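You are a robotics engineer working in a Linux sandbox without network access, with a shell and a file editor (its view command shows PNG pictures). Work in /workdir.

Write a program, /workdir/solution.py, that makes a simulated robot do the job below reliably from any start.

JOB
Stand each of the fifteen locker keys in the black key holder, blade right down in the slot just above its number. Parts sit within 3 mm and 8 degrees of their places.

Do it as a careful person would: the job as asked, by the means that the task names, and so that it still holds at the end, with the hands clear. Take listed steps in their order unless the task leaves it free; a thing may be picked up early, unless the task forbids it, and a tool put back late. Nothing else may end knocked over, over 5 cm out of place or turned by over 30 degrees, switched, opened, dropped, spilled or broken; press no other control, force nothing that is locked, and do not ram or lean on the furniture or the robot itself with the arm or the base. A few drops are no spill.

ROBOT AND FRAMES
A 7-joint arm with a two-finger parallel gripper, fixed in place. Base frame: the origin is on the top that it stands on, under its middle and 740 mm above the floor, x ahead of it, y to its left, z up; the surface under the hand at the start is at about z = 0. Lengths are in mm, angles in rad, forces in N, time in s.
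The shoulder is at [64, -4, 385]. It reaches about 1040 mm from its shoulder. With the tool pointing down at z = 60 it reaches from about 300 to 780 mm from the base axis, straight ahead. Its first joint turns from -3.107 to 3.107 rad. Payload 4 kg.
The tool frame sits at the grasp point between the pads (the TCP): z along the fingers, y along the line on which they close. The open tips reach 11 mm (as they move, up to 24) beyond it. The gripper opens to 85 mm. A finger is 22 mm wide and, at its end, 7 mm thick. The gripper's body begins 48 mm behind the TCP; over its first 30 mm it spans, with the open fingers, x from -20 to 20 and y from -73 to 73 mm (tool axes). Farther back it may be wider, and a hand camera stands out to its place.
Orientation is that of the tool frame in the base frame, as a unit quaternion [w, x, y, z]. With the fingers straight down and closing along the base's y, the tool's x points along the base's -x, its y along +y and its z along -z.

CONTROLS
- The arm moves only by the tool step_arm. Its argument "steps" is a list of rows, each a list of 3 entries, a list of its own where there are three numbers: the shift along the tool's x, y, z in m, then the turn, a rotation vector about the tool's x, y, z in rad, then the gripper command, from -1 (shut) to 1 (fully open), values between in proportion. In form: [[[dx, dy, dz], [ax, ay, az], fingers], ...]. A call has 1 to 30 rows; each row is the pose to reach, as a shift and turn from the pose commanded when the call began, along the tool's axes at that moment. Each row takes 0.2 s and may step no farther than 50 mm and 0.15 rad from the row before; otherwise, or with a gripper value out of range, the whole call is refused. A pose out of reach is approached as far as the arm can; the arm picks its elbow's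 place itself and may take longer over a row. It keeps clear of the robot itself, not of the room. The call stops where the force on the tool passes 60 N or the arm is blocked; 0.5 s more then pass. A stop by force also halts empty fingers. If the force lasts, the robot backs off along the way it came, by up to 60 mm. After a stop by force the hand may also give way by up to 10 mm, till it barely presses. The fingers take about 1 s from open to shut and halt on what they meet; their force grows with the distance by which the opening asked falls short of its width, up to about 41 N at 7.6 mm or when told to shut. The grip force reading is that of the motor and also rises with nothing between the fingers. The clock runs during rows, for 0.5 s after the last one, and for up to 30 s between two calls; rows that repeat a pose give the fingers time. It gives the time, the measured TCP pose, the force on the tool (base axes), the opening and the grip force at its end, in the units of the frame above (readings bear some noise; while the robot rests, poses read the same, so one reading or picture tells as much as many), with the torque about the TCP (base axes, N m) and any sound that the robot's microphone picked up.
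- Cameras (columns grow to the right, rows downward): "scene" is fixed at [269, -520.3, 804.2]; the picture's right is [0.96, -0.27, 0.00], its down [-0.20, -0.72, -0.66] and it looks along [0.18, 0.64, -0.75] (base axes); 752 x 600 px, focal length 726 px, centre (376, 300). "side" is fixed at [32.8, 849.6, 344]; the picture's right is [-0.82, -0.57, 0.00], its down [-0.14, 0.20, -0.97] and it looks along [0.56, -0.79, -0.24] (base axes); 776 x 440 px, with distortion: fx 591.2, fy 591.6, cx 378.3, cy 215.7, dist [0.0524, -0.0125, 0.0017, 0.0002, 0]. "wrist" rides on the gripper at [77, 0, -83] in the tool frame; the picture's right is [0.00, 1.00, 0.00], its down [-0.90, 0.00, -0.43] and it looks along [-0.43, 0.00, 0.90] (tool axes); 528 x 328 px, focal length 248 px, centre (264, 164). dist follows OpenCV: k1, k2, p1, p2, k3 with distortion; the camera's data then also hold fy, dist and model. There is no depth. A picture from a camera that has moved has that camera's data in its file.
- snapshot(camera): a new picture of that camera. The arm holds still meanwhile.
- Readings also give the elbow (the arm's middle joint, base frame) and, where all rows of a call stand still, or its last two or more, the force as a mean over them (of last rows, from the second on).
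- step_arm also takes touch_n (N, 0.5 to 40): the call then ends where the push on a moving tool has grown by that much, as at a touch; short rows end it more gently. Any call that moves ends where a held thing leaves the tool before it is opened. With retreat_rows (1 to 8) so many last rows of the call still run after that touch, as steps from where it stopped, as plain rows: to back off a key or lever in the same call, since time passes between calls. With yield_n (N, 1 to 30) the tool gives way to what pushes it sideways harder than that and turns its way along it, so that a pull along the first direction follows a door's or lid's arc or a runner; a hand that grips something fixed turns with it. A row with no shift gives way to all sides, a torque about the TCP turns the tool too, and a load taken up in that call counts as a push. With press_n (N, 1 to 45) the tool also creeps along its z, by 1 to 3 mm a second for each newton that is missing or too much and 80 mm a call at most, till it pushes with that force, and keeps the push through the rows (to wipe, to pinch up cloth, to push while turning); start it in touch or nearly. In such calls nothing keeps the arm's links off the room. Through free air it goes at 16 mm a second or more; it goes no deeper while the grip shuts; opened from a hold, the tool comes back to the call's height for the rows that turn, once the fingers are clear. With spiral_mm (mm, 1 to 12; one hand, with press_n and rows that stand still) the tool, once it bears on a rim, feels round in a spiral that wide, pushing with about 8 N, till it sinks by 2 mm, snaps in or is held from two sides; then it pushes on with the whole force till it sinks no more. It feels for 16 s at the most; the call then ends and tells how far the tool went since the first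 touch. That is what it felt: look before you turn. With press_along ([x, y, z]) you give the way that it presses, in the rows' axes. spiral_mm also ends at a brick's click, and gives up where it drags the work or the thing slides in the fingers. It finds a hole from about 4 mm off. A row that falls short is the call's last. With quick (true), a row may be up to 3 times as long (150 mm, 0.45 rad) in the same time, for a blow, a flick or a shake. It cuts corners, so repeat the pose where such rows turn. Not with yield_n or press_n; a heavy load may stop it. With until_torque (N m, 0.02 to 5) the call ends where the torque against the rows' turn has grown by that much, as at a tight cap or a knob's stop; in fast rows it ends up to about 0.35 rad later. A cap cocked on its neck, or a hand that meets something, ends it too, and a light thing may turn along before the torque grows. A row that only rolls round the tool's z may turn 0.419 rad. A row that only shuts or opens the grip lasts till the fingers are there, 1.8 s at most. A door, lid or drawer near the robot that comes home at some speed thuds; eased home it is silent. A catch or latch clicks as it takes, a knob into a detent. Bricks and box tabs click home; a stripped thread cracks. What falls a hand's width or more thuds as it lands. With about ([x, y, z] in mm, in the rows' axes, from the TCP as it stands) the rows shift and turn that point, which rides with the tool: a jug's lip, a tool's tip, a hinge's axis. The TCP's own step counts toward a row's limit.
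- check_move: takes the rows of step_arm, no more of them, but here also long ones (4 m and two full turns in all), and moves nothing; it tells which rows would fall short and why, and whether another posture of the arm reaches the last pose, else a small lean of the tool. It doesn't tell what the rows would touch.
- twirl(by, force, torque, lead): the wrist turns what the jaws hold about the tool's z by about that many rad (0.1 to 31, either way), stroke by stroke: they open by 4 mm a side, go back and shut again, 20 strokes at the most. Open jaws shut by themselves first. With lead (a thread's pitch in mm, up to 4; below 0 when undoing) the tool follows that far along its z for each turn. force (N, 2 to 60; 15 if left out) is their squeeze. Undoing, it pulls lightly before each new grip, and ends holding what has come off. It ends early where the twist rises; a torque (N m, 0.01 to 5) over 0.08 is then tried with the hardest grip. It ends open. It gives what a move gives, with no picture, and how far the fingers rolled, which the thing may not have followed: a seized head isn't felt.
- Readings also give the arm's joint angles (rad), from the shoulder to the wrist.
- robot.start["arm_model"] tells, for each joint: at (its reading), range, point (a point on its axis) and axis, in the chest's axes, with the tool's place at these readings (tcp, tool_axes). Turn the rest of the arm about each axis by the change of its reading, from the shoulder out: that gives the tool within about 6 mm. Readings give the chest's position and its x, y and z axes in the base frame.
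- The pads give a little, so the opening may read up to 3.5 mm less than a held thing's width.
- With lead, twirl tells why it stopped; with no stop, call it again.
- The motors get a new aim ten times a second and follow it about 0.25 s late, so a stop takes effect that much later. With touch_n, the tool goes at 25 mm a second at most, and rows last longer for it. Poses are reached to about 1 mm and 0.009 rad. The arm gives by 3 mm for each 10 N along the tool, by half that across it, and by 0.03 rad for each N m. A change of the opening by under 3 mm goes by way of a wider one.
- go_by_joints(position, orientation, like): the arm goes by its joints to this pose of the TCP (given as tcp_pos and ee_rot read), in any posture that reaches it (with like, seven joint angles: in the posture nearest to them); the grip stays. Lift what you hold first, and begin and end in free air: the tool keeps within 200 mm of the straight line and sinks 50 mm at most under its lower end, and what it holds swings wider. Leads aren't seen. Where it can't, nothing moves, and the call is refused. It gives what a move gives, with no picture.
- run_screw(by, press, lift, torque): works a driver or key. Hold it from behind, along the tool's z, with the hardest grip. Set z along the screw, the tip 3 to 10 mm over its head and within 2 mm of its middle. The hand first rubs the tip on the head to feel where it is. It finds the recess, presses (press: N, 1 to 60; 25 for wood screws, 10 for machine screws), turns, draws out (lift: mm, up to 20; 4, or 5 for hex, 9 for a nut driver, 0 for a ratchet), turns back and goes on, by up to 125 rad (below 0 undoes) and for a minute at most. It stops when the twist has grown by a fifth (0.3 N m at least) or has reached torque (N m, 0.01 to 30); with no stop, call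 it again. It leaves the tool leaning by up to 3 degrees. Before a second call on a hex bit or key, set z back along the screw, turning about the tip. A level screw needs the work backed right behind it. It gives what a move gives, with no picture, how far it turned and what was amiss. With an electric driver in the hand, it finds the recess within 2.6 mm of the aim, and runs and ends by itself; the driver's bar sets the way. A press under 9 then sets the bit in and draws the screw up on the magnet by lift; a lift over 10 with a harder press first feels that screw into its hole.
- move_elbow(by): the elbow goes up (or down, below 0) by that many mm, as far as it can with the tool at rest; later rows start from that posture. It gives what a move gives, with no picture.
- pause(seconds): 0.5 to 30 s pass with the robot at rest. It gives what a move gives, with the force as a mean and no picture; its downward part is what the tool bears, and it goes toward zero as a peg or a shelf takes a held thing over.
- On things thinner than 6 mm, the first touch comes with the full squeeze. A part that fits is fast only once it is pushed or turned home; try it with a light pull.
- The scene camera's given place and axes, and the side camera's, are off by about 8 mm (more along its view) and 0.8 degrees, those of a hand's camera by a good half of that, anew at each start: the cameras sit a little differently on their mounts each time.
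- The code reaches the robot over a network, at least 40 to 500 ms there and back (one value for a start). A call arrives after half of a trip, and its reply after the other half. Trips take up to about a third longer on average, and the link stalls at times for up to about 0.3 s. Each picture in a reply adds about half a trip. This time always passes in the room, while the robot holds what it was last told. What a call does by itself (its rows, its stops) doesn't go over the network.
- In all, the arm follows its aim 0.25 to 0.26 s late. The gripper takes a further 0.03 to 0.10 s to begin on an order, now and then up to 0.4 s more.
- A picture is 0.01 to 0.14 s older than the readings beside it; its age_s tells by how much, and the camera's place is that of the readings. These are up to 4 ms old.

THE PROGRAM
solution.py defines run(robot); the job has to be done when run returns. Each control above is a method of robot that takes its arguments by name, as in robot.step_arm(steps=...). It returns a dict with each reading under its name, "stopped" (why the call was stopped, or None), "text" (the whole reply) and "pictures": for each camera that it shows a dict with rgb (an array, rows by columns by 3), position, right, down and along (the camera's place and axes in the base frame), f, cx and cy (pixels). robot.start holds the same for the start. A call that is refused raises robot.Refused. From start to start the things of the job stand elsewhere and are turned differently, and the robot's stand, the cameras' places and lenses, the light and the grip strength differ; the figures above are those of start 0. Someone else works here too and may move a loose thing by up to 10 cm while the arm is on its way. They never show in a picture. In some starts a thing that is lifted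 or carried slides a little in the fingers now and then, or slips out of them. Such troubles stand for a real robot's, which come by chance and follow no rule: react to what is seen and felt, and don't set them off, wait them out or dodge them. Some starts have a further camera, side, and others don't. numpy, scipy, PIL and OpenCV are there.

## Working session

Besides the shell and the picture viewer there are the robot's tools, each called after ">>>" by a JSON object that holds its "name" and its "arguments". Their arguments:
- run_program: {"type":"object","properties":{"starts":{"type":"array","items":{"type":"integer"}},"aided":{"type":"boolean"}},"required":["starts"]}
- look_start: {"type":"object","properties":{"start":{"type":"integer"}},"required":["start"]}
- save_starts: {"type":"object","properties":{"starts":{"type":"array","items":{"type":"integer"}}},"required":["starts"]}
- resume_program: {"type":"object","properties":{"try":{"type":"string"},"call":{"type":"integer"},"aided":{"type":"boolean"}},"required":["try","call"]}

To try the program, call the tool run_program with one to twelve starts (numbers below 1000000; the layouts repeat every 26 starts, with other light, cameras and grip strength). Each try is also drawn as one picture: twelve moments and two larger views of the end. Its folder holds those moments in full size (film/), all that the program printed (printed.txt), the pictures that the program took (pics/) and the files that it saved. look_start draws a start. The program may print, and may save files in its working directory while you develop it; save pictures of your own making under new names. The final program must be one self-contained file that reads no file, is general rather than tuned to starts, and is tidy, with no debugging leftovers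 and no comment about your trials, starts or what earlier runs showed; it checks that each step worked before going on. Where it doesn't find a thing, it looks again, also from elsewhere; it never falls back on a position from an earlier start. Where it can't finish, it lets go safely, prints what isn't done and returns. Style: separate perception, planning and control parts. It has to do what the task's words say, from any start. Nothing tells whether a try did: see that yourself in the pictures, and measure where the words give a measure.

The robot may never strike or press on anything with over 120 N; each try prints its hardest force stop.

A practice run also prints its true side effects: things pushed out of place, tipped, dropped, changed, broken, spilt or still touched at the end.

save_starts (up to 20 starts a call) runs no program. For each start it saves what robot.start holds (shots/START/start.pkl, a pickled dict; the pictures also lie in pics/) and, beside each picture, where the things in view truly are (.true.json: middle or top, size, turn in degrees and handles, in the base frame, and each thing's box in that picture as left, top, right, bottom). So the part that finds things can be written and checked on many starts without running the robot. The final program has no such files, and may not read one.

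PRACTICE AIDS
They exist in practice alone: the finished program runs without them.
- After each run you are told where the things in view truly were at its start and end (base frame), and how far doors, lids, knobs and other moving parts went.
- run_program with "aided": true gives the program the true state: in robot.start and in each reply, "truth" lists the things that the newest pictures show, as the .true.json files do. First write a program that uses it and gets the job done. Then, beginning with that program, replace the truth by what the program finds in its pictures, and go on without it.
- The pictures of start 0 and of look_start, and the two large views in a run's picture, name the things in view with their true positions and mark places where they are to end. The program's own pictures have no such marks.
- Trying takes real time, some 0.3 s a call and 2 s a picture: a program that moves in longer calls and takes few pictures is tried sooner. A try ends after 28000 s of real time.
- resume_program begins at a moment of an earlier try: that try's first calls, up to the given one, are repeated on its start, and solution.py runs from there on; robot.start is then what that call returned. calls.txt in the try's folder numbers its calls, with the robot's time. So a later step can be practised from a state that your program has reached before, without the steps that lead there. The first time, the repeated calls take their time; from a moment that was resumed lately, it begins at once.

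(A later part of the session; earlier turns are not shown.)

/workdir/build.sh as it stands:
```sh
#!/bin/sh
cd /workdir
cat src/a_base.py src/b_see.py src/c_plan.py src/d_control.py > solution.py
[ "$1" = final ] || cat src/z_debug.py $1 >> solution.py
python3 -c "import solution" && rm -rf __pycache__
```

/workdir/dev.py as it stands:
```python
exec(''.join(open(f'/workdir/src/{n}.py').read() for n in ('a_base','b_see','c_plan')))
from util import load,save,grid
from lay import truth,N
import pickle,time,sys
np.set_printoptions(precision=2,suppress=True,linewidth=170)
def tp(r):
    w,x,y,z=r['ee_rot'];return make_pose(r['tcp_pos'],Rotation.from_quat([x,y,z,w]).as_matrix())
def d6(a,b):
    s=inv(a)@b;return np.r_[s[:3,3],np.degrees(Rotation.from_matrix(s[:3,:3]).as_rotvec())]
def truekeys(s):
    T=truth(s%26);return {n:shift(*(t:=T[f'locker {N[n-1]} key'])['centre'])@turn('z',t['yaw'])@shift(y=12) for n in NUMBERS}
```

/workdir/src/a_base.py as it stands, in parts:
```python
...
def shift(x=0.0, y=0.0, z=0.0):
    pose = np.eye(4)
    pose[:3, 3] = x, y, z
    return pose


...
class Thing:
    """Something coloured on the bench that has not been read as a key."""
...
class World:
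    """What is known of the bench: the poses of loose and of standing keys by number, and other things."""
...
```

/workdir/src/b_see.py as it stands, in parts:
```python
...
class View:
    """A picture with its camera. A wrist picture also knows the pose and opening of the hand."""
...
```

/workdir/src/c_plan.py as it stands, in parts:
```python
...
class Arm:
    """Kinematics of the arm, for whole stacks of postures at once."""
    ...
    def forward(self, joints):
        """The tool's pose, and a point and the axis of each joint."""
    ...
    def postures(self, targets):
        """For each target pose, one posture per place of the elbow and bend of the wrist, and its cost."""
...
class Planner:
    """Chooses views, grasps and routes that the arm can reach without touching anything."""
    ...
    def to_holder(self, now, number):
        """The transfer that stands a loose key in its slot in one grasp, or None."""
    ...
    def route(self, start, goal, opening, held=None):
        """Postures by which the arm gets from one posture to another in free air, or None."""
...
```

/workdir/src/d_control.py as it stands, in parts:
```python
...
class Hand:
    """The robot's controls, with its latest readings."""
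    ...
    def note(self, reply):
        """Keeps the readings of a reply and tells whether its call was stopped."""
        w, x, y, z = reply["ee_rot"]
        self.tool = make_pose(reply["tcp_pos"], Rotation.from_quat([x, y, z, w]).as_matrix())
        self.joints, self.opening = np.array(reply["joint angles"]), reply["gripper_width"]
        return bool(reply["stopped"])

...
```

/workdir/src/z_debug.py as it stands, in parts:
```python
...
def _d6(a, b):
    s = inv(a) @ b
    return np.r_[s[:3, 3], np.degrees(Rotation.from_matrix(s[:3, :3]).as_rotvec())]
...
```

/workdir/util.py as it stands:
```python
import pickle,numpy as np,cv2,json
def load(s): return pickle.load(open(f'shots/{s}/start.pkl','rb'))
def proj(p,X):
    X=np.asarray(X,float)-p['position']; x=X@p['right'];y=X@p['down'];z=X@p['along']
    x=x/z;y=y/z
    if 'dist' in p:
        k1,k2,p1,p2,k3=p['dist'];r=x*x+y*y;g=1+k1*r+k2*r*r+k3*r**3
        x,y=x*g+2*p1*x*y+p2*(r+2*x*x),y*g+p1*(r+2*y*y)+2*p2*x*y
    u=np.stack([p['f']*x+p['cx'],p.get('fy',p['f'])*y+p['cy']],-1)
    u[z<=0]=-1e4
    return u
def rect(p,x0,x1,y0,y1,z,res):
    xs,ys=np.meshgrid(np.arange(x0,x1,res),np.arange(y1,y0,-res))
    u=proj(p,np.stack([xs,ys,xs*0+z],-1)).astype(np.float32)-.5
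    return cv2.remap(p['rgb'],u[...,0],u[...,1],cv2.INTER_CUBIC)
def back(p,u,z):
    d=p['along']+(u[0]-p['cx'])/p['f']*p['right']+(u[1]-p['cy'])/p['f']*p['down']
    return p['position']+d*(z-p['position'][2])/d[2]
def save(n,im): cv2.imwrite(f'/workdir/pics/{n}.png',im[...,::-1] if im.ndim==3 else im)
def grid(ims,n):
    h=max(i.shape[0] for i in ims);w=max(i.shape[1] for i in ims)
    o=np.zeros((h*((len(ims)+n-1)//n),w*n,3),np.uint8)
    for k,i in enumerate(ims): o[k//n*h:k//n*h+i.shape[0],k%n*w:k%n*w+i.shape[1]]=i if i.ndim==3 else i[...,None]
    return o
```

>>> {"name": "run_program", "arguments": {"starts": [0], "aided": true}}

```text
start 0: the program ran to its end; ended at 1058 s after 641 calls; force stops 0; side effects: none; picture: runs/006_start0/film.png
truly, at the start (base frame, mm): locker one key middle [335.0, 61.0, 6.0], turned -141.0 degrees; locker two key middle [554.0, 361.0, 6.0], turned -133.0 degrees; locker three key middle [663.0, 316.0, 6.0], turned -125.0 degrees; locker four key middle [502.0, 268.0, 6.0], turned 157.0 degrees; locker five key middle [408.0, -60.0, 6.0], turned -136.0 degrees; locker six key middle [464.0, -107.0, 6.0], turned -153.0 degrees; locker seven key middle [848.0, 214.0, 6.0], turned -159.0 degrees; locker eight key middle [452.0, -186.0, 6.0], turned -159.0 degrees; locker nine key middle [793.0, 79.0, 6.0], turned -108.0 degrees; locker ten key middle [355.0, -85.0, 6.0], turned -135.0 degrees; locker eleven key middle [379.0, 131.0, 6.0], turned -73.0 degrees; locker twelve key middle [810.0, 298.0, 6.0], turned -101.0 degrees; locker thirteen key middle [281.0, -50.0, 6.0], turned -141.0 degrees; locker fourteen key middle [425.0, 208.0, 6.0], turned 149.0 degrees; locker fifteen key middle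 [744.0, 221.0, 6.0], turned -133.0 degrees
truly, at the end (base frame, mm): locker one key middle [690.0, 122.0, 35.0], turned -135.0 degrees; locker two key middle [653.0, 85.0, 35.0], turned -135.0 degrees; locker three key middle [616.0, 49.0, 35.0], turned 45.0 degrees; locker four key middle [579.0, 12.0, 35.0], turned -134.0 degrees; locker five key middle [542.0, -25.0, 35.0], turned -134.0 degrees; locker six key middle [650.0, 162.0, 35.0], turned -136.0 degrees; locker seven key middle [864.0, 259.0, 6.0], turned -175.0 degrees; locker eight key middle [577.0, 88.0, 35.0], turned -135.0 degrees; locker nine key middle [539.0, 52.0, 35.0], turned -135.0 degrees; locker ten key middle [503.0, 15.0, 35.0], turned -135.0 degrees; locker eleven key middle [610.0, 201.0, 35.0], turned -135.0 degrees; locker twelve key middle [574.0, 165.0, 35.0], turned -135.0 degrees; locker thirteen key middle [537.0, 128.0, 35.0], turned -136.0 degrees; locker fourteen key middle [500.0, 90.0, 35.0], turned -135.0 degrees; locker fifteen key middle [463.0, 54.0, 35.0], turned -135.0 degrees
26.4  90.8] f[ 0.5 -0.8 -0.5] w27.9  
  [608] pic55 wrist
fit_head (4, array([ 0.64,  1.04,  0.3 ,  0.75, -0.91,  1.3 ]))
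  [609] step t1010.2 p[564.9  26.1  87.9] f[ 0.1 -0.5  0. ] w27.9  
  [610] step t1011.4 p[565.6  24.9  87.4] f[-0.1  0.8  0. ] w27.9  
  [611] step t1012.4 p[565.1  27.3  87.5] f[-0.6  0.5 -0.2] w27.9  
  [612] step t1015.4 p[564.6  25.5  59.9] f[-1.4  1.2 -0.5] w27.9  STOP stopped in row 12: the force on the tool changed by as much as was asked; the commanded pose now lies on the row's line, as far along as the tool got
  [613] step t1016.7 p[564.6  25.4  59.9] f[-0.8 -0.3  0.5] w36.7  
  [614] step t1018.7 p[565.   25.2 126.1] f[-0.9  1.1  0.1] w36.7  
  [615] pic56 scene
  [616] go_b t1020.3 p[577.6  35.6 154. ] f[-0.8  0.3  0.7] w36.7 dq 0.01 
  [617] go_b t1022.8 p[652.2  94.5 145.4] f[ 1.1  0.1 -0.2] w36.7 dq 0.01 
  [618] go_b t1025.2 p[727.3 154.1 135. ] f[ 0.3  0.7 -1.5] w36.7 dq 0.01 
  [619] go_b t1027.8 p[802.5 214.3 125.3] f[-0.2  0.5  0. ] w36.7 dq 0.01 
  [620] go_b t1029.1 p[815.2 224.1  93.5] f[ 0.7 -0.7 -0.8] w36.7 dq 0.04 
  [622] pic57 wrist
update_world ([7], [(0, [424.0, -142.0, -25.0])])
plan KEY 7 bench w54.0 spin90 lean-24 cost7.4 at[-303.02   99.46  -26.  ]
  [623] step t1032.4 p[815.2 223.8  94. ] f[ 0.   0.  -0.9] w65.4  
  [624] go_b t1033.8 p[850.7 242.7  80. ] f[0.5 0.5 0.8] w65.4 dq 0.01 
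  [626] pic58 wrist
refind_key (7, array([0.02, 0.11, 0.  , 0.  , 0.  , 0.02]), np.float64(0.98))
update_world ([7], [(0, [424.0, -142.0, -25.0])])
  [627] step t1037.4 p[850.1 243.3  43.3] f[0.7 0.4 0. ] w65.4  
  [628] step t1039.0 p[850.9 243.2  26.1] f[ 0.1 -0.3  0.4] w65.4  
  [629] step t1040.0 p[850.5 242.1  24.4] f[ 0.1 -0.8 -0.3] w65.4  
  [630] step t1041.0 p[850.5 242.7  25.5] f[-0.1  0.5 -0.8] w65.4  
  [631] step t1042.6 p[850.7 243.1  26.6] f[0.4 0.5 2.1] w32.0  STOP stopped in row 1: the held thing left the tool; the commanded pose is now the measured one
Key 7: the fingers did not close on the key
  [632] step t1043.8 p[850.2 242.5  25.4] f[-0.2 -0.3  0.8] w45.4  
  [633] step t1045.4 p[851.  243.   64.8] f[-0.5  0.1 -0.9] w45.4  
  [634] go_b t1047.9 p[693.6 182.6 112.2] f[-0.9  0.3 -0.7] w45.4 dq 0.01 
  [635] go_b t1050.4 p[537.1 124.1 159.1] f[ 0.1 -0.1 -0.1] w45.4 dq 0.01 
  [637] pic59 wrist
  [638] go_b t1054.2 p[568.6  77.1 155.8] f[-0.1 -0.6 -0.4] w45.4 dq 0.00 
  [639] go_b t1056.8 p[599.9  30.9 154.5] f[ 0.3 -0.8  0. ] w45.4 dq 0.01 
  [641] pic60 wrist
real 613.9811663627625 cpu 29.570073645
```

View /workdir/runs/006_start0/film.png

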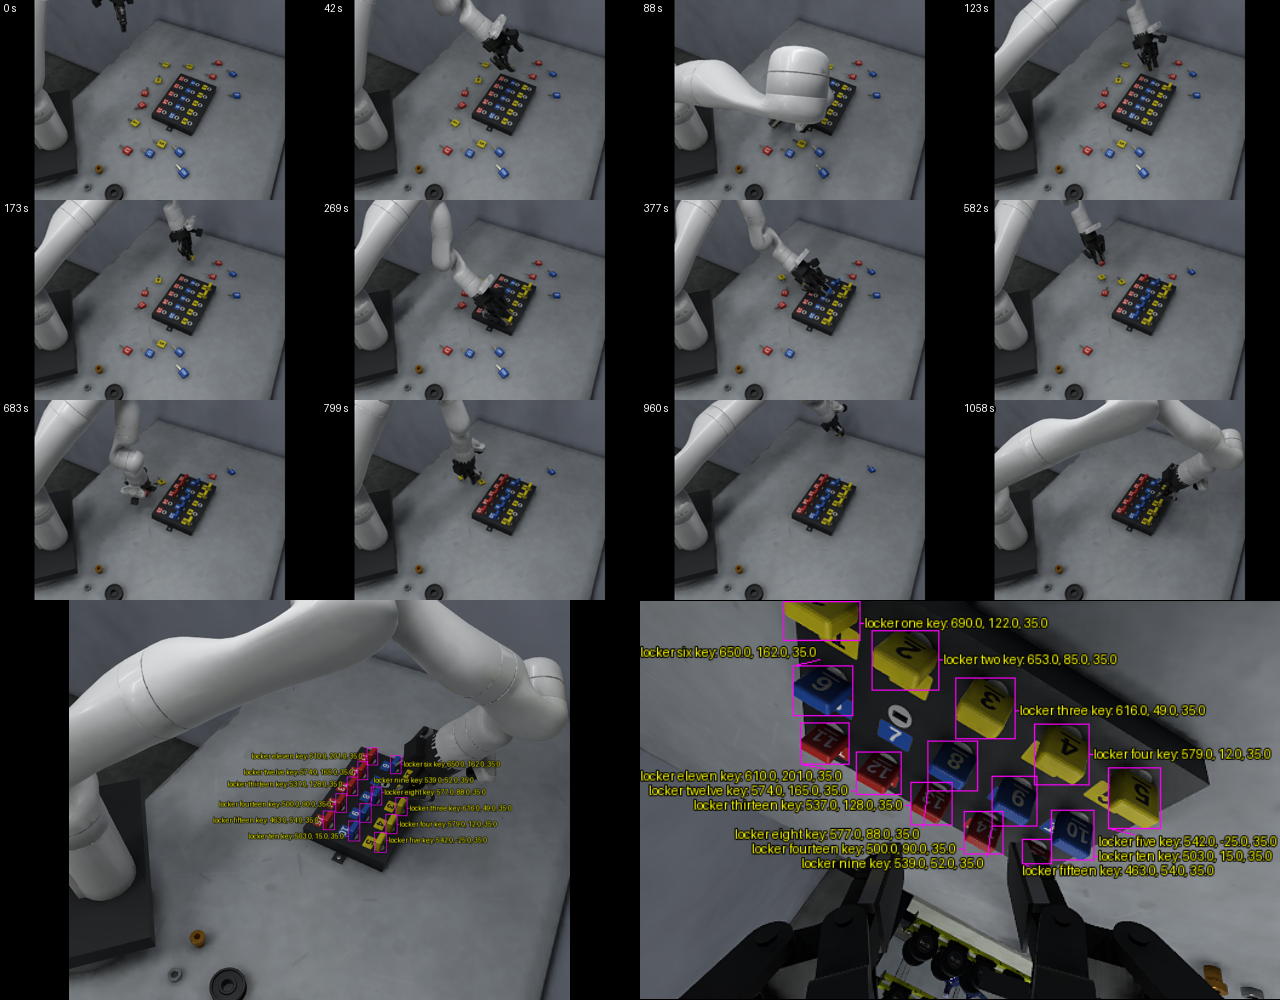

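```bash
cd /workdir; P=runs/006_start0/printed.txt; wc $P; grep -vE '^  \[|update_world' $P | cut -c1-150; grep -o 'dq [0-9.]*' $P | sort | uniq -c | tr '\n' ' '; grep -n 'KEY 1 ' -A32 $P | cut -c1-150
```

```text
  701  7722 46881 runs/006_start0/printed.txt
calibrate (array([576.26,  88.18,  32.48]), array([ 1.84, -1.07, -2.82,  0.32,  0.04, -0.01]), np.int64(6), 6)
plan KEY 1 holder w28.0 spin-0 lean32 cost3.8 at[ 191.47 -140.05  -26.  ]
refind_key (1, array([-0.01, -0.04,  0.  ,  0.  ,  0.  , -0.  ]), np.float64(0.9))
fit_head (1, array([ 0.37, -0.23, -0.21,  1.39, -0.05, -0.16]))
plan KEY 2 holder w28.0 spin-0 lean32 cost4.5 at[-178.08 -196.91  -26.  ]
refind_key (2, array([ 0.05, -0.07,  0.  ,  0.  ,  0.  , -0.26]), np.float64(0.94))
fit_head (2, array([ 0.34,  0.19, -0.34,  1.24, -0.18, -0.29]))
plan KEY 3 bench w28.0 spin-0 lean-24 cost4.9 at[-223.71  -88.27  -26.  ]
refind_key (3, array([-0.27, -0.22,  0.  ,  0.  ,  0.  ,  0.21]), np.float64(0.96))
plan KEY 3 holder w28.0 spin-0 lean36 cost3.3 at[  20. -340.  -26.]
refind_key (3, array([ 0.79,  1.25,  0.  ,  0.  ,  0.  , -0.45]), np.float64(0.94))
121 go_by_joints REFUSED it found no way there; nothing moved
Key 3: it found no way there; nothing moved
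plan KEY 4 holder w28.0 spin-0 lean36 cost2.8 at[ -64.27 -175.51  -26.  ]
refind_key (4, array([0.27, 0.11, 0.  , 0.  , 0.  , 0.36]), np.float64(0.94))
135 go_by_joints REFUSED it found no way there; nothing moved
Key 4: it found no way there; nothing moved
plan KEY 5 holder w28.0 spin-0 lean36 cost4.2 at[223.65  -2.96 -26.  ]
refind_key (5, None, np.float64(0.15))
plan KEY 5 holder w28.0 spin-0 lean36 cost3.3 at[199.7  -51.79 -26.  ]
refind_key (5, array([ 0.25, -0.2 ,  0.  ,  0.  ,  0.  , -0.92]), np.float64(0.91))
fit_head (5, array([ 0.53, -0.51, -0.57,  1.03, -0.39,  0.55]))
plan KEY 6 holder w28.0 spin-0 lean36 cost4.4 at[221.66  69.47 -26.  ]
refind_key (6, array([ 0.05,  0.23,  0.  ,  0.  ,  0.  , -0.2 ]), np.float64(0.98))
fit_head (6, array([ 0.35, -1.35, -1.25, -0.04,  0.49, -0.13]))
plan KEY 7 bench w54.0 spin90 lean-24 cost8.7 at[-275.81  113.05  -26.  ]
refind_key (7, array([-0.32,  0.43,  0.  ,  0.  ,  0.  , -0.33]), np.float64(0.99))
Key 7: the fingers did not close on the key
plan KEY 8 holder w28.0 spin-0 lean28 cost4.5 at[286.65 116.79 -26.  ]
refind_key (8, array([-0.04,  0.12,  0.  ,  0.  ,  0.  , -0.11]), np.float64(0.98))
fit_head (8, array([ 0.25, -1.15, -1.9 , -0.58,  0.13, -0.23]))
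plan KEY 9 bench w28.0 spin-0 lean-16 cost5.9 at[-151.48  170.01  -26.  ]
refind_key (9, array([ 0.41,  0.08,  0.  ,  0.  ,  0.  , -0.05]), np.float64(0.98))
plan KEY 9 holder w28.0 spin-0 lean36 cost3.6 at[-130. -310.  -26.]
refind_key (9, array([ 0.6 , -0.27,  0.  ,  0.  ,  0.  ,  0.64]), np.float64(0.97))
fit_head (9, array([ 0.48, -0.52, -0.79,  0.2 ,  0.34,  0.71]))
plan KEY 10 holder w28.0 spin-0 lean28 cost4.9 at[278.65 -22.37 -26.  ]
refind_key (10, array([ 0.07, -0.3 ,  0.  ,  0.  ,  0.  , -0.07]), np.float64(0.98))
fit_head (10, array([ 0.32, -0.79, -1.66, -0.31, -0.18,  0.26]))
plan KEY 11 holder w28.0 spin-0 lean32 cost4.7 at[  98.77 -164.53  -26.  ]
refind_key (11, array([-0.12, -0.03,  0.  ,  0.  ,  0.  ,  0.13]), np.float64(0.95))
fit_head (11, array([ 0.22, -1.51, -0.94,  0.4 ,  0.71, -0.49]))
plan KEY 12 bench w28.0 spin-0 lean-32 cost6.2 at[-319.78   26.56  -26.  ]
refind_key (12, array([ 0.19,  0.22,  0.  ,  0.  ,  0.  , -0.18]), np.float64(0.96))
plan KEY 12 holder w28.0 spin-0 lean36 cost3.6 at[-130. -310.  -26.]
refind_key (12, array([-0.67,  0.41,  0.  ,  0.  ,  0.  ,  0.42]), np.float64(0.95))
fit_head (12, array([ 0.32, -1.6 , -1.  , -0.07,  0.2 , -0.67]))
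plan KEY 13 holder w28.0 spin-0 lean36 cost4.2 at[307.95 -98.97 -26.  ]
refind_key (13, array([ 0.09, -0.31,  0.  ,  0.  ,  0.  ,  0.53]), np.float64(0.95))
fit_head (13, array([ 0.21, -0.44, -0.71,  0.54,  0.95, -0.68]))
plan KEY 14 holder w28.0 spin-0 lean28 cost5.7 at[  32.02 -189.44  -26.  ]
refind_key (14, array([0.3 , 0.12, 0.  , 0.  , 0.  , 0.31]), np.float64(0.94))
fit_head (14, array([ 0.32, -0.19, -1.27,  0.63, -0.39,  0.15]))
plan KEY 15 bench w28.0 spin180 lean16 cost6.9 at[-213.76   36.16  -26.  ]
refind_key (15, array([ 0.25, -0.14,  0.  ,  0.  ,  0.  ,  0.1 ]), np.float64(0.97))
plan KEY 15 holder w28.0 spin-0 lean32 cost4.8 at[-130. -310.  -26.]
refind_key (15, array([ 0.67,  1.54,  0.  ,  0.  ,  0.  , -0.16]), np.float64(0.96))
fit_head (15, array([ 0.26, -0.43, -0.64,  1.28, -0.07, -0.6 ]))
plan KEY 3 holder w28.0 spin-0 lean40 cost4.9 at[ -45.55 -253.58  -26.  ]
refind_key (3, array([-0.52,  0.74,  0.  ,  0.  ,  0.  ,  0.01]), np.float64(0.96))
fit_head (3, array([ 0.46,  0.23, -0.01,  1.04,  0.67,  0.87]))
plan KEY 4 bench w28.0 spin-0 lean-8 cost3.7 at[ -63.63 -158.12  -26.  ]
refind_key (4, array([0.04, 0.31, 0.  , 0.  , 0.  , 0.24]), np.float64(0.98))
plan KEY 4 holder w28.0 spin-0 lean40 cost3.0 at[ -40. -280.  -26.]
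refind_key (4, array([ 0.08,  0.1 ,  0.  ,  0.  ,  0.  , -0.34]), np.float64(0.9))
537 go_by_joints REFUSED it found no way there; nothing moved
Key 4: it found no way there; nothing moved
plan KEY 7 bench w54.0 spin90 lean-32 cost8.4 at[-286.91  103.91  -26.  ]
refind_key (7, array([-0.05,  0.  ,  0.  ,  0.  ,  0.  ,  0.11]), np.float64(0.99))
Key 7: the fingers did not close on the key
plan KEY 4 bench w28.0 spin-0 lean-40 cost7.2 at[-446.2  -110.32  -26.  ]
refind_key (4, array([0.21, 0.11, 0.  , 0.  , 0.  , 0.43]), np.float64(0.97))
plan KEY 4 holder w28.0 spin-0 lean40 cost3.8 at[-130. -310.  -26.]
refind_key (4, array([ 0.45,  0.41,  0.  ,  0.  ,  0.  , -0.04]), np.float64(0.91))
fit_head (4, array([ 0.64,  1.04,  0.3 ,  0.75, -0.91,  1.3 ]))
plan KEY 7 bench w54.0 spin90 lean-24 cost7.4 at[-303.02   99.46  -26.  ]
refind_key (7, array([0.02, 0.11, 0.  , 0.  , 0.  , 0.02]), np.float64(0.98))
Key 7: the fingers did not close on the key
real 613.9811663627625 cpu 29.570073645
     20 dq 0.00      77 dq 0.01      44 dq 0.02      20 dq 0.03      21 dq 0.04       8 dq 0.05       6 dq 0.06       8 dq 0.07       1 dq 0.09       1 dq 0.10       1 dq 0.14 40:plan KEY 1 holder w28.0 spin-0 lean32 cost3.8 at[ 191.47 -140.05  -26.  ]
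41-  [39] step t79.7 p[ 472.7 -147.8   94.1] f[-0.4  0.3  0.6] w39.7  
42-  [40] go_b t82.2 p[410.7 -52.9  88.6] f[-0.1 -0.2 -1.1] w39.7 dq 0.04 
43-  [41] go_b t84.3 p[349.1  42.7  83. ] f[ 0.3  0.9 -0.2] w39.7 dq 0.05 
44-  [43] pic11 wrist
45-refind_key (1, array([-0.01, -0.04,  0.  ,  0.  ,  0.  , -0.  ]), np.float64(0.9))
46-update_world ([1, 2, 3, 4, 5, 6, 7, 8, 9, 10, 11, 12, 13, 14, 15], [])
47-  [44] step t88.3 p[348.5  42.3  46.7] f[-0.1 -0.9 -0.5] w39.7  
48-  [45] step t89.9 p[348.4  43.7  27.6] f[-0.1 -0.4 -0.3] w39.7  
49-  [46] step t90.9 p[349.2  42.2  27.9] f[ 0.1  0.2 -0.1] w39.7  
50-  [47] step t91.9 p[349.8  43.6  27.7] f[ 0.2  0.1 -0.5] w39.7  
51-  [48] step t93.3 p[349.8  43.6  27.8] f[-0.4 -1.1 -0.5] w27.9  
52-  [49] step t95.1 p[348.9  42.2  81.9] f[-0.4 -0.4  0.1] w27.9  
53-  [50] go_b t96.3 p[365.3  46.5 114.1] f[ 0.2 -0.4  0.1] w27.9 dq 0.02 
54-  [51] go_b t98.5 p[462.8  74.9 126.7] f[ 0.2  0.5 -0.4] w27.9 dq 0.02 
55-  [52] go_b t100.4 p[560.1 104.1 139.9] f[0.3 1.1 0. ] w27.9 dq 0.02 
56-  [53] go_b t102.6 p[658.  132.5 152.3] f[-0.7  0.1  0.1] w27.9 dq 0.01 
57-  [54] go_b t103.9 p[674.  136.9 124.8] f[-0.4 -0.2 -0.5] w27.9 dq 0.00 
58-  [55] step t106.1 p[674.4 137.6  90.2] f[ 1.1  0.9 -0.1] w27.9  
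59-  [56] step t107.1 p[674.5 137.6  89.4] f[-0.8 -0.4 -0.1] w27.9  
60-  [57] step t108.1 p[674.2 136.8  90.3] f[-0.4  0.4 -0.2] w27.9  
61-  [59] pic12 wrist
62-fit_head (1, array([ 0.37, -0.23, -0.21,  1.39, -0.05, -0.16]))
63-  [60] step t110.4 p[674.8 137.6  87. ] f[-0.1 -0.7  1.2] w27.9  
64-  [61] step t111.5 p[674.7 137.7  86.8] f[-0.1 -0.9  0.1] w27.9  
65-  [62] step t112.5 p[674.6 136.7  87.9] f[-0.7  1.1  0.3] w27.9  
66-  [63] step t115.5 p[675.2 137.4  59.1] f[-0.7 -0.7  2.9] w27.9  
67-  [64] step t116.7 p[675.4 137.6  58.1] f[0.3 0.1 0.4] w36.6  
68-  [65] step t118.7 p[675.2 139.1 123.6] f[-0.4  0.   0.1] w36.6  
69-plan KEY 2 holder w28.0 spin-0 lean32 cost4.5 at[-178.08 -196.91  -26.  ]
70-  [66] step t119.8 p[675.3 139.2 123.6] f[-0.3  0.1 -0.1] w39.6  
71-  [67] go_b t120.9 p[670.2 148.5 121.5] f[-0.3 -0.5  0.3] w39.6 dq 0.01 
72-  [68] go_b t123.0 p[638.6 211.7 109.7] f[-0.2  0.1 -0.7] w39.6 dq 0.01 
```

```bash
cd /workdir && P=runs/006_start0/printed.txt; grep -B6 -A4 REFUSED $P | cut -c1-170; head -45 $P | cut -c1-150; sed -n '44,48p;118,123p;133,136p;535,538p' runs/006_start0/calls.txt | cut -c1-400; grep STOP $P | cut -c1-130
```

```text
  [115] step t199.3 p[326.2 302.6  48.1] f[0.3 0.3 0.4] w39.3  
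  [116] step t200.9 p[327.6 302.4  27.3] f[-1.2 -0.3 -0.1] w39.3  
  [117] step t202.4 p[328.6 302.   27.4] f[-0.5 -0.7  0.1] w28.2  
  [118] step t204.2 p[328.7 302.1  82. ] f[-0.7 -0.6 -0.6] w28.2  
  [119] go_b t205.4 p[342.  290.  114.3] f[0.3 0.2 0.2] w28.2 dq 0.01 
  [120] go_b t207.1 p[423.8 218.3 127.2] f[-0.3  0.2  0.6] w28.2 dq 0.01 
121 go_by_joints REFUSED it found no way there; nothing moved
Key 3: it found no way there; nothing moved
  [122] step t208.7 p[423.5 218.4 127.3] f[-0.6  0.5  0.3] w44.5  
  [123] step t210.3 p[423.4 218.2 166.8] f[-0.3 -0.6  0.9] w44.5  
plan KEY 4 holder w28.0 spin-0 lean36 cost2.8 at[ -64.27 -175.51  -26.  ]
--
  [129] step t221.0 p[492.2 245.9  28.4] f[-0.3  0.3 -0.2] w39.7  
  [130] step t222.1 p[492.2 245.7  27.2] f[-0.9 -0.8  1. ] w39.7  
  [131] step t223.1 p[492.9 246.9  27.4] f[0.6 0.  0.6] w39.7  
  [132] step t224.5 p[492.9 246.9  27.4] f[ 1.  -0.2  0.5] w28.0  
  [133] step t226.3 p[492.4 245.8  81.9] f[ 0.7  0.  -0.1] w28.0  
  [134] go_b t228.1 p[496.1 234.4 114.2] f[ 0.7 -0.2 -0.6] w28.0 dq 0.01 
135 go_by_joints REFUSED it found no way there; nothing moved
Key 4: it found no way there; nothing moved
  [136] step t229.6 p[496.1 234.4 114.1] f[-1.3 -0.5  0.1] w45.0  
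  [137] step t231.2 p[495.7 234.1 153.6] f[ 0.7  0.4 -0.1] w45.0  
plan KEY 5 holder w28.0 spin-0 lean36 cost4.2 at[223.65  -2.96 -26.  ]
--
  [531] step t879.7 p[406.1 301.5  46.8] f[-1.   1.2 -0.4] w39.7  
  [532] step t881.3 p[406.7 300.9  26.9] f[-0.2 -0.5  0.5] w39.7  
  [533] step t882.7 p[406.7 300.8  27. ] f[ 1.  -0.6  1. ] w28.1  
  [534] step t884.5 p[406.2 300.1  82.3] f[ 0.6 -0.8 -1. ] w28.1  
  [535] go_b t887.1 p[415.3 285.8 154.9] f[0.2 0.8 0.3] w28.1 dq 0.01 
  [536] go_b t889.8 p[573.4 239.2 293.5] f[ 0.1 -0.2 -0.2] w28.1 dq 0.03 
537 go_by_joints REFUSED it found no way there; nothing moved
Key 4: it found no way there; nothing moved
  [538] step t891.1 p[573.3 239.2 293.4] f[-0.8 -0.8  0.1] w45.0   heard: thud, thud
  [539] step t892.9 p[573.2 239.1 334. ] f[ 0.4 -1.2 -0.4] w45.0  
plan KEY 7 bench w54.0 spin90 lean-32 cost8.4 at[-286.91  103.91  -26.  ]
  [1] go_b t3.1 p[578.2  56.6 231. ] f[-0.7 -0.4  0.4] w85.4 dq 0.04 
  [3] pic0 wrist
  [4] go_b t7.6 p[556.9  84.4 189.2] f[ 0.3 -0.4 -0.1] w85.4 dq 0.02 
  [5] go_b t11.0 p[419.8 109.  145.7] f[ 0.2 -0.3  1.2] w85.4 dq 0.03 
  [6] go_b t13.5 p[515.4 142.1 105.4] f[0.8 0.3 0. ] w85.4 dq 0.04 
  [8] pic1 wrist
  [9] go_b t17.6 p[522.1  74.6 100.7] f[-0.6  0.1  0.4] w85.4 dq 0.07 
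  [10] go_b t20.7 p[528.6   7.6  95.9] f[ 0.8 -0.2 -0.6] w85.4 dq 0.01 
  [12] pic2 wrist
  [13] go_b t25.2 p[599.2  -4.9  92.7] f[1.2 0.2 0.2] w85.4 dq 0.02 
  [15] pic3 wrist
  [16] go_b t29.7 p[656.1 106.7 208. ] f[ 0.1  0.  -1. ] w85.4 dq 0.03 
  [17] go_b t32.7 p[597.8  50.5 227.7] f[ 0.3 -0.1  0.3] w85.4 dq 0.06 
  [18] go_b t37.4 p[527.8  82.8 142.6] f[-0.1 -1.2  0.8] w85.4 dq 0.04 
  [19] go_b t42.3 p[596.8 107.  232.7] f[0.3 0.4 0.5] w85.4 dq 0.01 
  [20] go_b t46.4 p[596.  162.6 108.1] f[ 0.5 -0.4  0.1] w85.4 dq 0.01 
  [22] pic4 wrist
  [23] go_b t51.3 p[539.9 120.7 120.4] f[-0.7 -0.4 -1. ] w85.4 dq 0.04 
  [25] pic5 wrist
calibrate (array([576.26,  88.18,  32.48]), array([ 1.84, -1.07, -2.82,  0.32,  0.04, -0.01]), np.int64(6), 6)
update_world ([1, 7, 9, 10, 11, 12, 14, 15], [(2, [308.0, -100.0, -25.0])])
update_world ([1, 7, 9, 10, 11, 12, 14, 15], [(1, [221.0, 70.0, -25.0]), (1, [286.0, 117.0, -25.0]), (2, [308.0, -100.0, -25.0])])
update_world ([1, 7, 9, 10, 11, 12, 14, 15], [(0, [-63.0, -175.0, -25.0]), (0, [-176.0, -196.0, -25.0]), (1, [221.0, 70.0, -25.0]), (1, [286.0, 117.0,
update_world ([1, 7, 9, 10, 11, 12, 14, 15], [(0, [-63.0, -175.0, -25.0]), (0, [-176.0, -196.0, -25.0]), (1, [221.0, 70.0, -25.0]), (1, [286.0, 117.0,
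update_world ([1, 7, 9, 10, 11, 12, 14, 15], [(0, [-63.0, -175.0, -25.0]), (0, [-176.0, -196.0, -25.0]), (1, [221.0, 70.0, -25.0]), (1, [286.0, 117.0,
update_world ([1, 7, 9, 10, 11, 12, 14, 15], [(0, [-63.0, -175.0, -25.0]), (0, [-176.0, -196.0, -25.0]), (1, [221.0, 70.0, -25.0]), (1, [286.0, 117.0,
  [26] pic6 scene
  [27] go_b t59.2 p[446.8 271.3  93.6] f[ 0.9 -0.1 -0.1] w85.4 dq 0.03 
  [29] pic7 wrist
update_world ([1, 2, 4, 7, 9, 10, 11, 12, 14, 15], [(1, [221.0, 70.0, -25.0]), (1, [286.0, 117.0, -25.0]), (2, [308.0, -100.0, -25.0])])
  [30] go_b t64.0 p[429.3 -23.9  93.7] f[-0.1 -0.2 -0.4] w85.4 dq 0.04 
  [32] pic8 wrist
update_world ([1, 2, 4, 5, 6, 7, 9, 10, 11, 12, 13, 14, 15], [(1, [286.0, 117.0, -25.0])])
  [33] go_b t70.5 p[620.5 328.4  93.8] f[-0.1 -0.3  0.1] w85.4 dq 0.06 
  [35] pic9 wrist
update_world ([1, 2, 3, 4, 5, 6, 7, 9, 10, 11, 12, 13, 14, 15], [(1, [286.0, 117.0, -25.0])])
  [36] go_b t76.1 p[ 472.6 -147.4   93.9] f[-0.2  0.4 -0.1] w85.4 dq 0.04 
  [38] pic10 wrist
update_world ([1, 2, 3, 4, 5, 6, 7, 8, 9, 10, 11, 12, 13, 14, 15], [])
plan KEY 1 holder w28.0 spin-0 lean32 cost3.8 at[ 191.47 -140.05  -26.  ]
  [39] step t79.7 p[ 472.7 -147.8   94.1] f[-0.4  0.3  0.6] w39.7  
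  [40] go_b t82.2 p[410.7 -52.9  88.6] f[-0.1 -0.2 -1.1] w39.7 dq 0.04 
  [41] go_b t84.3 p[349.1  42.7  83. ] f[ 0.3  0.9 -0.2] w39.7 dq 0.05 
  [43] pic11 wrist
refind_key (1, array([-0.01, -0.04,  0.  ,  0.  ,  0.  , -0.  ]), np.float64(0.9))
44 88.3 s step_arm
45 89.9 s step_arm
46 90.9 s step_arm
47 91.9 s step_arm
48 93.3 s step_arm
118 204.2 s step_arm
119 205.4 s go_by_joints
120 207.1 s go_by_joints
121 208.7 s step_arm
122 210.3 s step_arm
123 211.4 s step_arm
133 228.1 s go_by_joints
134 229.6 s step_arm
135 231.2 s step_arm
136 232.5 s step_arm
535 891.1 s step_arm
536 892.9 s step_arm
537 894.8 s step_arm
538 898.7 s go_by_joints
  [160] step t268.0 p[526.8  -9.6  59.3] f[ 0.1 -0.6  0.4] w28.0  STOP stopped in row 12: the force on the tool changed by as much
  [500] step t835.5 p[602.2  63.   60.5] f[-0.6 -0.5  1. ] w28.2  STOP stopped in row 11: the force on the tool changed by as much
  [612] step t1015.4 p[564.6  25.5  59.9] f[-1.4  1.2 -0.5] w27.9  STOP stopped in row 12: the force on the tool changed by as muc
  [631] step t1042.6 p[850.7 243.1  26.6] f[0.4 0.5 2.1] w32.0  STOP stopped in row 1: the held thing left the tool; the commanded
```

```bash
cd /workdir && cat >> dev.py <<'E'
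import glob
def runlog(k):
    return pickle.load(open(glob.glob(f'/workdir/runs/{k:03d}_*/log.pkl')[0],'rb'))
def vw(e): return View(e['pic'],e['tool'],e['world']['mount'],e['opening']) if e['cam']=='wrist' else View(e['pic'])
def wd(e):
    w=dict(e['world']);w['things']=[Thing(**t) for t in w['things']];return World(**w)
def sheet(k,idx,n=3,name='a',z=1):
    L=runlog(k)['log'];ims=[]
    for i in idx:
        im=cv2.resize(np.array(L[i]['pic']['rgb']),None,fx=z,fy=z,interpolation=cv2.INTER_CUBIC);cv2.putText(im,str(i),(5,20),0,.7,(0,255,0),2);ims.append(im)
    save(name,grid(ims,n))
E
python3 -c "
from dev import *
sheet(6,[0,1,2,3,11,12,14,15,22,23,24,59])"
```

```text
(no output)
```

View /workdir/pics/a.png

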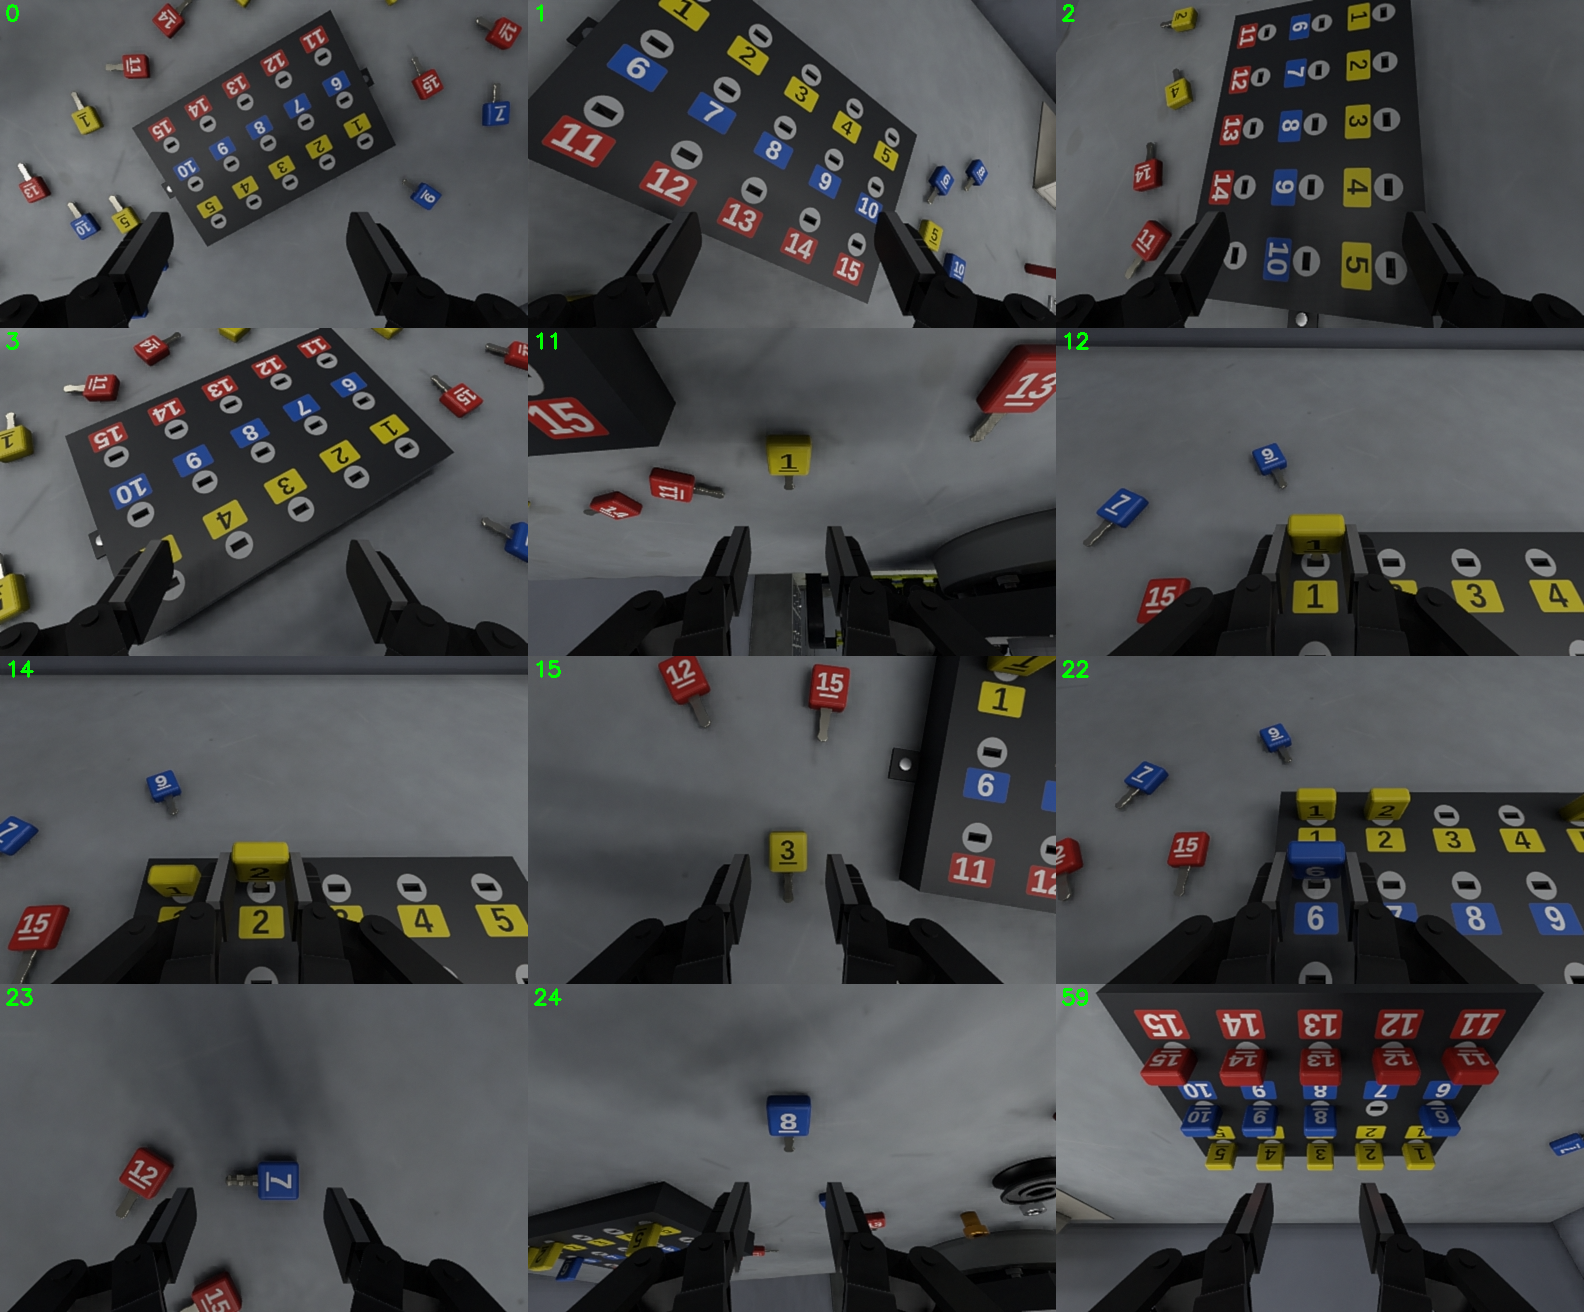

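```bash
cd /workdir && grep -E 'pic|REFUSED' runs/006_start0/printed.txt | grep -B1 REFUSED; cat > t.py <<'E'
from dev import *
L=runlog(6)['log'];d=load(0);arm=Arm(d)
for i,n in ((16,3),(17,4),(46,4)):
  e=L[i];w=wd(e);P=Planner(arm,w);J,c=arm.postures(e['tool'][None])
  if n not in w.loose: continue
  q=J[0,c[0].argmin()]
  t=P.to_holder(q,n);print(i,t.take_joints)
  for j in P.route(t.take_joints,t.goal_joints,28,inv(t.grasp.tool)): print('   ',j,arm.forward(j)[0][:3,3])
E
python3 t.py; python3 -c "
import pickle
L=pickle.load(open('runs/004_start0/log.pkl','rb'));print(L[1][1]['text'])"
```

```text
  [114] pic16 wrist
121 go_by_joints REFUSED it found no way there; nothing moved
  [127] pic17 wrist
135 go_by_joints REFUSED it found no way there; nothing moved
--
  [530] pic48 wrist
537 go_by_joints REFUSED it found no way there; nothing moved
16 [ 0.38  0.91  0.    2.06 -1.21  0.67 -0.28]
    [ 0.43  0.79  0.06  2.08 -1.13  0.67 -0.37] [341.28 291.53 114.54]
    [ 0.76  0.67  0.41  2.11 -1.03  0.43 -0.44] [423.33 219.48 127.56]
    [ 0.61  0.68  0.08  2.07 -2.01 -0.35  0.65] [505.38 147.43 140.58]
    [ 0.74  0.89  0.22  1.94 -1.71 -0.68  0.42] [587.44  75.39 153.61]
    [ 0.75  1.01  0.24  1.88 -1.66 -0.72  0.34] [601.11  63.38 125.78]
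17 [ 0.21  0.91  0.    2.11 -2.01  0.57 -0.2 ]
    [ 0.15  0.8  -0.1   2.07 -1.7   0.39 -0.47] [496.28 235.31 114.54]
    [-0.14  0.88 -0.74  1.85 -2.18 -0.63  0.43] [517.79 169.39 127.57]
    [ 0.26  0.78 -0.3   1.84 -2.13 -0.74  0.62] [539.29 103.47 140.58]
    [ 0.72  0.87  0.24  2.03 -1.65 -0.67  0.32] [560.8   37.56 153.61]
    [ 0.73  0.99  0.25  2.06 -1.46 -0.72  0.11] [564.38  26.57 125.78]
would fall short: row 2 (row 2: joint 4 at its end (1 is at the shoulder); short by 281.0 mm and 0.0 rad; no clear posture reaches the last pose from here)
```

```bash
cd /workdir && cat > src/p1.py <<'E'

def run(robot):
    hand=Hand(robot);arm=Arm(robot.start)
    def go(q,like=True):
        q=np.array(q,float);t=time.time();q0=hand.joints
        try: s=hand.go(arm.forward(q)[0],q);print('ok ',q0,'->',q,f'dq {np.abs(hand.joints-q).max():.2f}',s,_d6(arm.forward(q)[0],hand.tool),round(time.time()-t,1));return True
        except robot.Refused as e:
            P=arm.forward(np.linspace(q0,q,15))[0]
            print('REF',q0,'->',q,e,round(time.time()-t,1),'sink',P[[0,-1],2,3].min()-P[:,2,3].min());return False
    for a,b in (([0.76,0.67,0.41,2.11,-1.03,0.43,-0.44],[0.61,0.68,0.08,2.07,-2.01,-0.35,0.65]),([0.15,0.8,-0.1,2.07,-1.7,0.39,-0.47],[-0.14,0.88,-0.74,1.85,-2.18,-0.63,0.43])):
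        a=np.array(a);b=np.array(b);go(a)
        for f in (1,1.2,.9,.75,.5,.25):
            if go(a+f*(b-a)): break
        go(b);go(a)
    rng=np.random.default_rng(0)
    for k in range(24):
        go(np.array([.5,.45,0,1.9,-1.5,0,0])+rng.uniform(-1,1,7)*[.3,.1,.4,.2,.6,.9,.5])
    q=np.array([.6,.8,0,1.8,-.3,.9,0]);go(q);cmd=arm.forward(q)[0]
    for k in range(18):
        d=rng.normal(0,[1,1,10][k%3],3);kw=dict(touch_n=8) if k<9 else {}
        r=robot.step_arm(steps=[[list(d/1000),[0,0,0],1]]*(1+k%2),**kw);hand.note(r);cmd=cmd@shift(*d);a=_d6(cmd,hand.tool);t=r['time']
        hand.note(robot.pause(seconds=.5));print(t,d,a,_d6(cmd,hand.tool),_d6(cmd,arm.forward(hand.joints)[0]))
E
./build.sh src/p1.py
```

```text
(no output)
```

>>> {"name": "run_program", "arguments": {"starts": [0], "aided": true}}

```text
start 0: the program ran to its end; ended at 142 s after 69 calls; force stops 0; side effects: none; picture: runs/007_start0/film.png
truly, at the start (base frame, mm): locker one key middle [335.0, 61.0, 6.0], turned -141.0 degrees; locker two key middle [554.0, 361.0, 6.0], turned -133.0 degrees; locker three key middle [663.0, 316.0, 6.0], turned -125.0 degrees; locker four key middle [502.0, 268.0, 6.0], turned 157.0 degrees; locker five key middle [408.0, -60.0, 6.0], turned -136.0 degrees; locker six key middle [464.0, -107.0, 6.0], turned -153.0 degrees; locker seven key middle [848.0, 214.0, 6.0], turned -159.0 degrees; locker eight key middle [452.0, -186.0, 6.0], turned -159.0 degrees; locker nine key middle [793.0, 79.0, 6.0], turned -108.0 degrees; locker ten key middle [355.0, -85.0, 6.0], turned -135.0 degrees; locker eleven key middle [379.0, 131.0, 6.0], turned -73.0 degrees; locker twelve key middle [810.0, 298.0, 6.0], turned -101.0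 degrees; locker thirteen key middle [281.0, -50.0, 6.0], turned -141.0 degrees; locker fourteen key middle [425.0, 208.0, 6.0], turned 149.0 degrees; locker fifteen key middle [744.0, 221.0, 6.0], turned -133.0 degrees
truly, at the end (base frame, mm): locker one key middle [335.0, 61.0, 6.0], turned -141.0 degrees; locker two key middle [554.0, 361.0, 6.0], turned -133.0 degrees; locker three key middle [663.0, 316.0, 6.0], turned -125.0 degrees; locker four key middle [502.0, 268.0, 6.0], turned 157.0 degrees; locker five key middle [408.0, -60.0, 6.0], turned -136.0 degrees; locker six key middle [464.0, -107.0, 6.0], turned -153.0 degrees; locker seven key middle [848.0, 214.0, 6.0], turned -159.0 degrees; locker eight key middle [452.0, -186.0, 6.0], turned -159.0 degrees; locker nine key middle [793.0, 79.0, 6.0], turned -108.0 degrees; locker ten key middle [355.0, -85.0, 6.0], turned -135.0 degrees; locker eleven key middle [379.0, 131.0, 6.0], turned -73.0 degrees; locker twelve key middle [810.0, 298.0, 6.0], turned -101.0 degrees; locker thirteen key middle [281.0, -50.0, 6.0], turned -141.0 degrees; locker fourteen key middle [425.0, 208.0, 6.0], turned 149.0 degrees; locker fifteen key middle [744.0, 221.0, 6.0], turned -133.0 degrees; brass bush middle [181.0, -110.0, 14.0], turned -135.0 degrees
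9 -1.49] [ 0.3   0.31  0.25  0.04 -0.04  0.25] [ 0.25  0.18  0.29  0.04 -0.04  0.25] [-0.13  0.02  0.4   0.   -0.05  0.32]
107.5 [1.65 0.92 1.07] [ 0.15  0.1  -0.01  0.04 -0.04  0.25] [ 0.15  0.1  -0.01  0.04 -0.04  0.25] [-0.59 -0.06  0.51  0.02 -0.14  0.22]
109.6 [0.48 9.17 3.71] [-0.05  0.    1.42  0.09 -0.14  0.36] [ 0.12 -0.37  0.98  0.04 -0.04  0.25] [ 0.24 -0.05  0.63  0.09  0.    0.38]
111.8 [ 0.61 -0.15 -1.47] [ 0.14 -0.63  0.96  0.04 -0.04  0.25] [ 0.06 -0.66  1.    0.04 -0.04  0.25] [ 0.5  -0.17  0.94  0.06 -0.01  0.3 ]
113.7 [ 1.03 -1.93 -0.24] [ 0.41 -0.12  1.03 -0.07 -0.06  0.27] [ 0.3   0.05  0.94  0.04 -0.04  0.25] [-0.06 -0.06  1.27  0.01 -0.11  0.27]
116.1 [ -2.05 -10.43   6.13] [ 0.02 -0.57  0.28 -0.07 -0.06  0.27] [ 0.12 -0.53  0.02  0.04 -0.04  0.25] [ 0.1  -0.77 -0.17  0.06 -0.04  0.2 ]
118.0 [-0.2  -0.44  0.52] [ 0.36 -0.08 -0.41  0.04 -0.04  0.25] [ 0.36 -0.08 -0.41  0.04 -0.04  0.25] [ 0.3  -0.33 -0.69  0.06 -0.04  0.2 ]
120.2 [-0.48  1.39  0.35] [ 0.58 -0.48  0.27  0.04 -0.04  0.25] [ 0.67 -0.56  0.14  0.04 -0.04  0.25] [ 0.12 -0.18  0.51  0.03 -0.12  0.33]
122.9 [ -4.74 -19.44 -13.08] [-0.89 -0.03  0.45 -0.07 -0.06  0.27] [-0.77  0.24  0.69  0.04 -0.04  0.25] [-1.4   0.47  0.24  0.03 -0.08  0.25]
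125.0 [ 1.09 -0.05 -0.28] [-0.7  -0.02  0.45  0.04 -0.04  0.25] [-0.73 -0.03  0.36  0.04 -0.04  0.25] [-1.26 -0.05  0.17  0.06 -0.09  0.32]
127.0 [ 1.64 -1.28 -0.59] [-0.28  0.03  0.42 -0.07 -0.06  0.27] [-0.36  0.1   0.55  0.04 -0.04  0.25] [-0.6  -0.41  0.53  0.08 -0.07  0.25]
129.2 [-4.73  5.86 -6.64] [-0.35  0.06  0.58  0.04 -0.04  0.25] [-0.27  0.09  0.77  0.04 -0.04  0.25] [0.36 0.53 0.   0.02 0.09 0.33]
131.1 [-0.61 -1.61  0.73] [ 0.2   0.03  0.37 -0.07 -0.06  0.27] [ 0.16  0.13  0.37  0.04 -0.04  0.25] [ 0.18 -0.15 -0.25  0.09  0.03  0.26]
133.2 [ 0.81 -0.48  0.16] [-0.02 -0.12  0.19  0.04 -0.04  0.25] [ 0.03 -0.1   0.06  0.04 -0.04  0.25] [-0.32 -0.56 -0.07  0.06 -0.05  0.19]
135.1 [-12.93  -4.72  13.78] [ 0.61 -0.49 -0.24 -0.07 -0.06  0.27] [ 0.61 -0.38 -0.15  0.04 -0.04  0.25] [ 0.96 -0.59 -0.44  0.12 -0.02  0.39]
137.3 [ 0.14  2.31 -0.79] [ 0.27 -0.85 -0.78  0.04 -0.04  0.25] [ 0.35 -0.93 -0.69  0.04 -0.04  0.25] [ 0.67 -0.8  -0.93  0.11  0.03  0.33]
139.2 [ 0.58 -0.2   0.57] [ 0.13 -0.47 -0.25  0.04 -0.04  0.25] [ 0.13 -0.58 -0.34  0.04 -0.04  0.25] [ 0.03 -0.74 -0.62  0.11 -0.04  0.31]
141.3 [-0.07 -5.61 -8.68] [ 0.46  0.32 -0.35  0.04 -0.04  0.25] [ 0.41  0.41 -0.13  0.04 -0.04  0.25] [ 0.15  0.37 -0.62  0.06 -0.03  0.32]
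```

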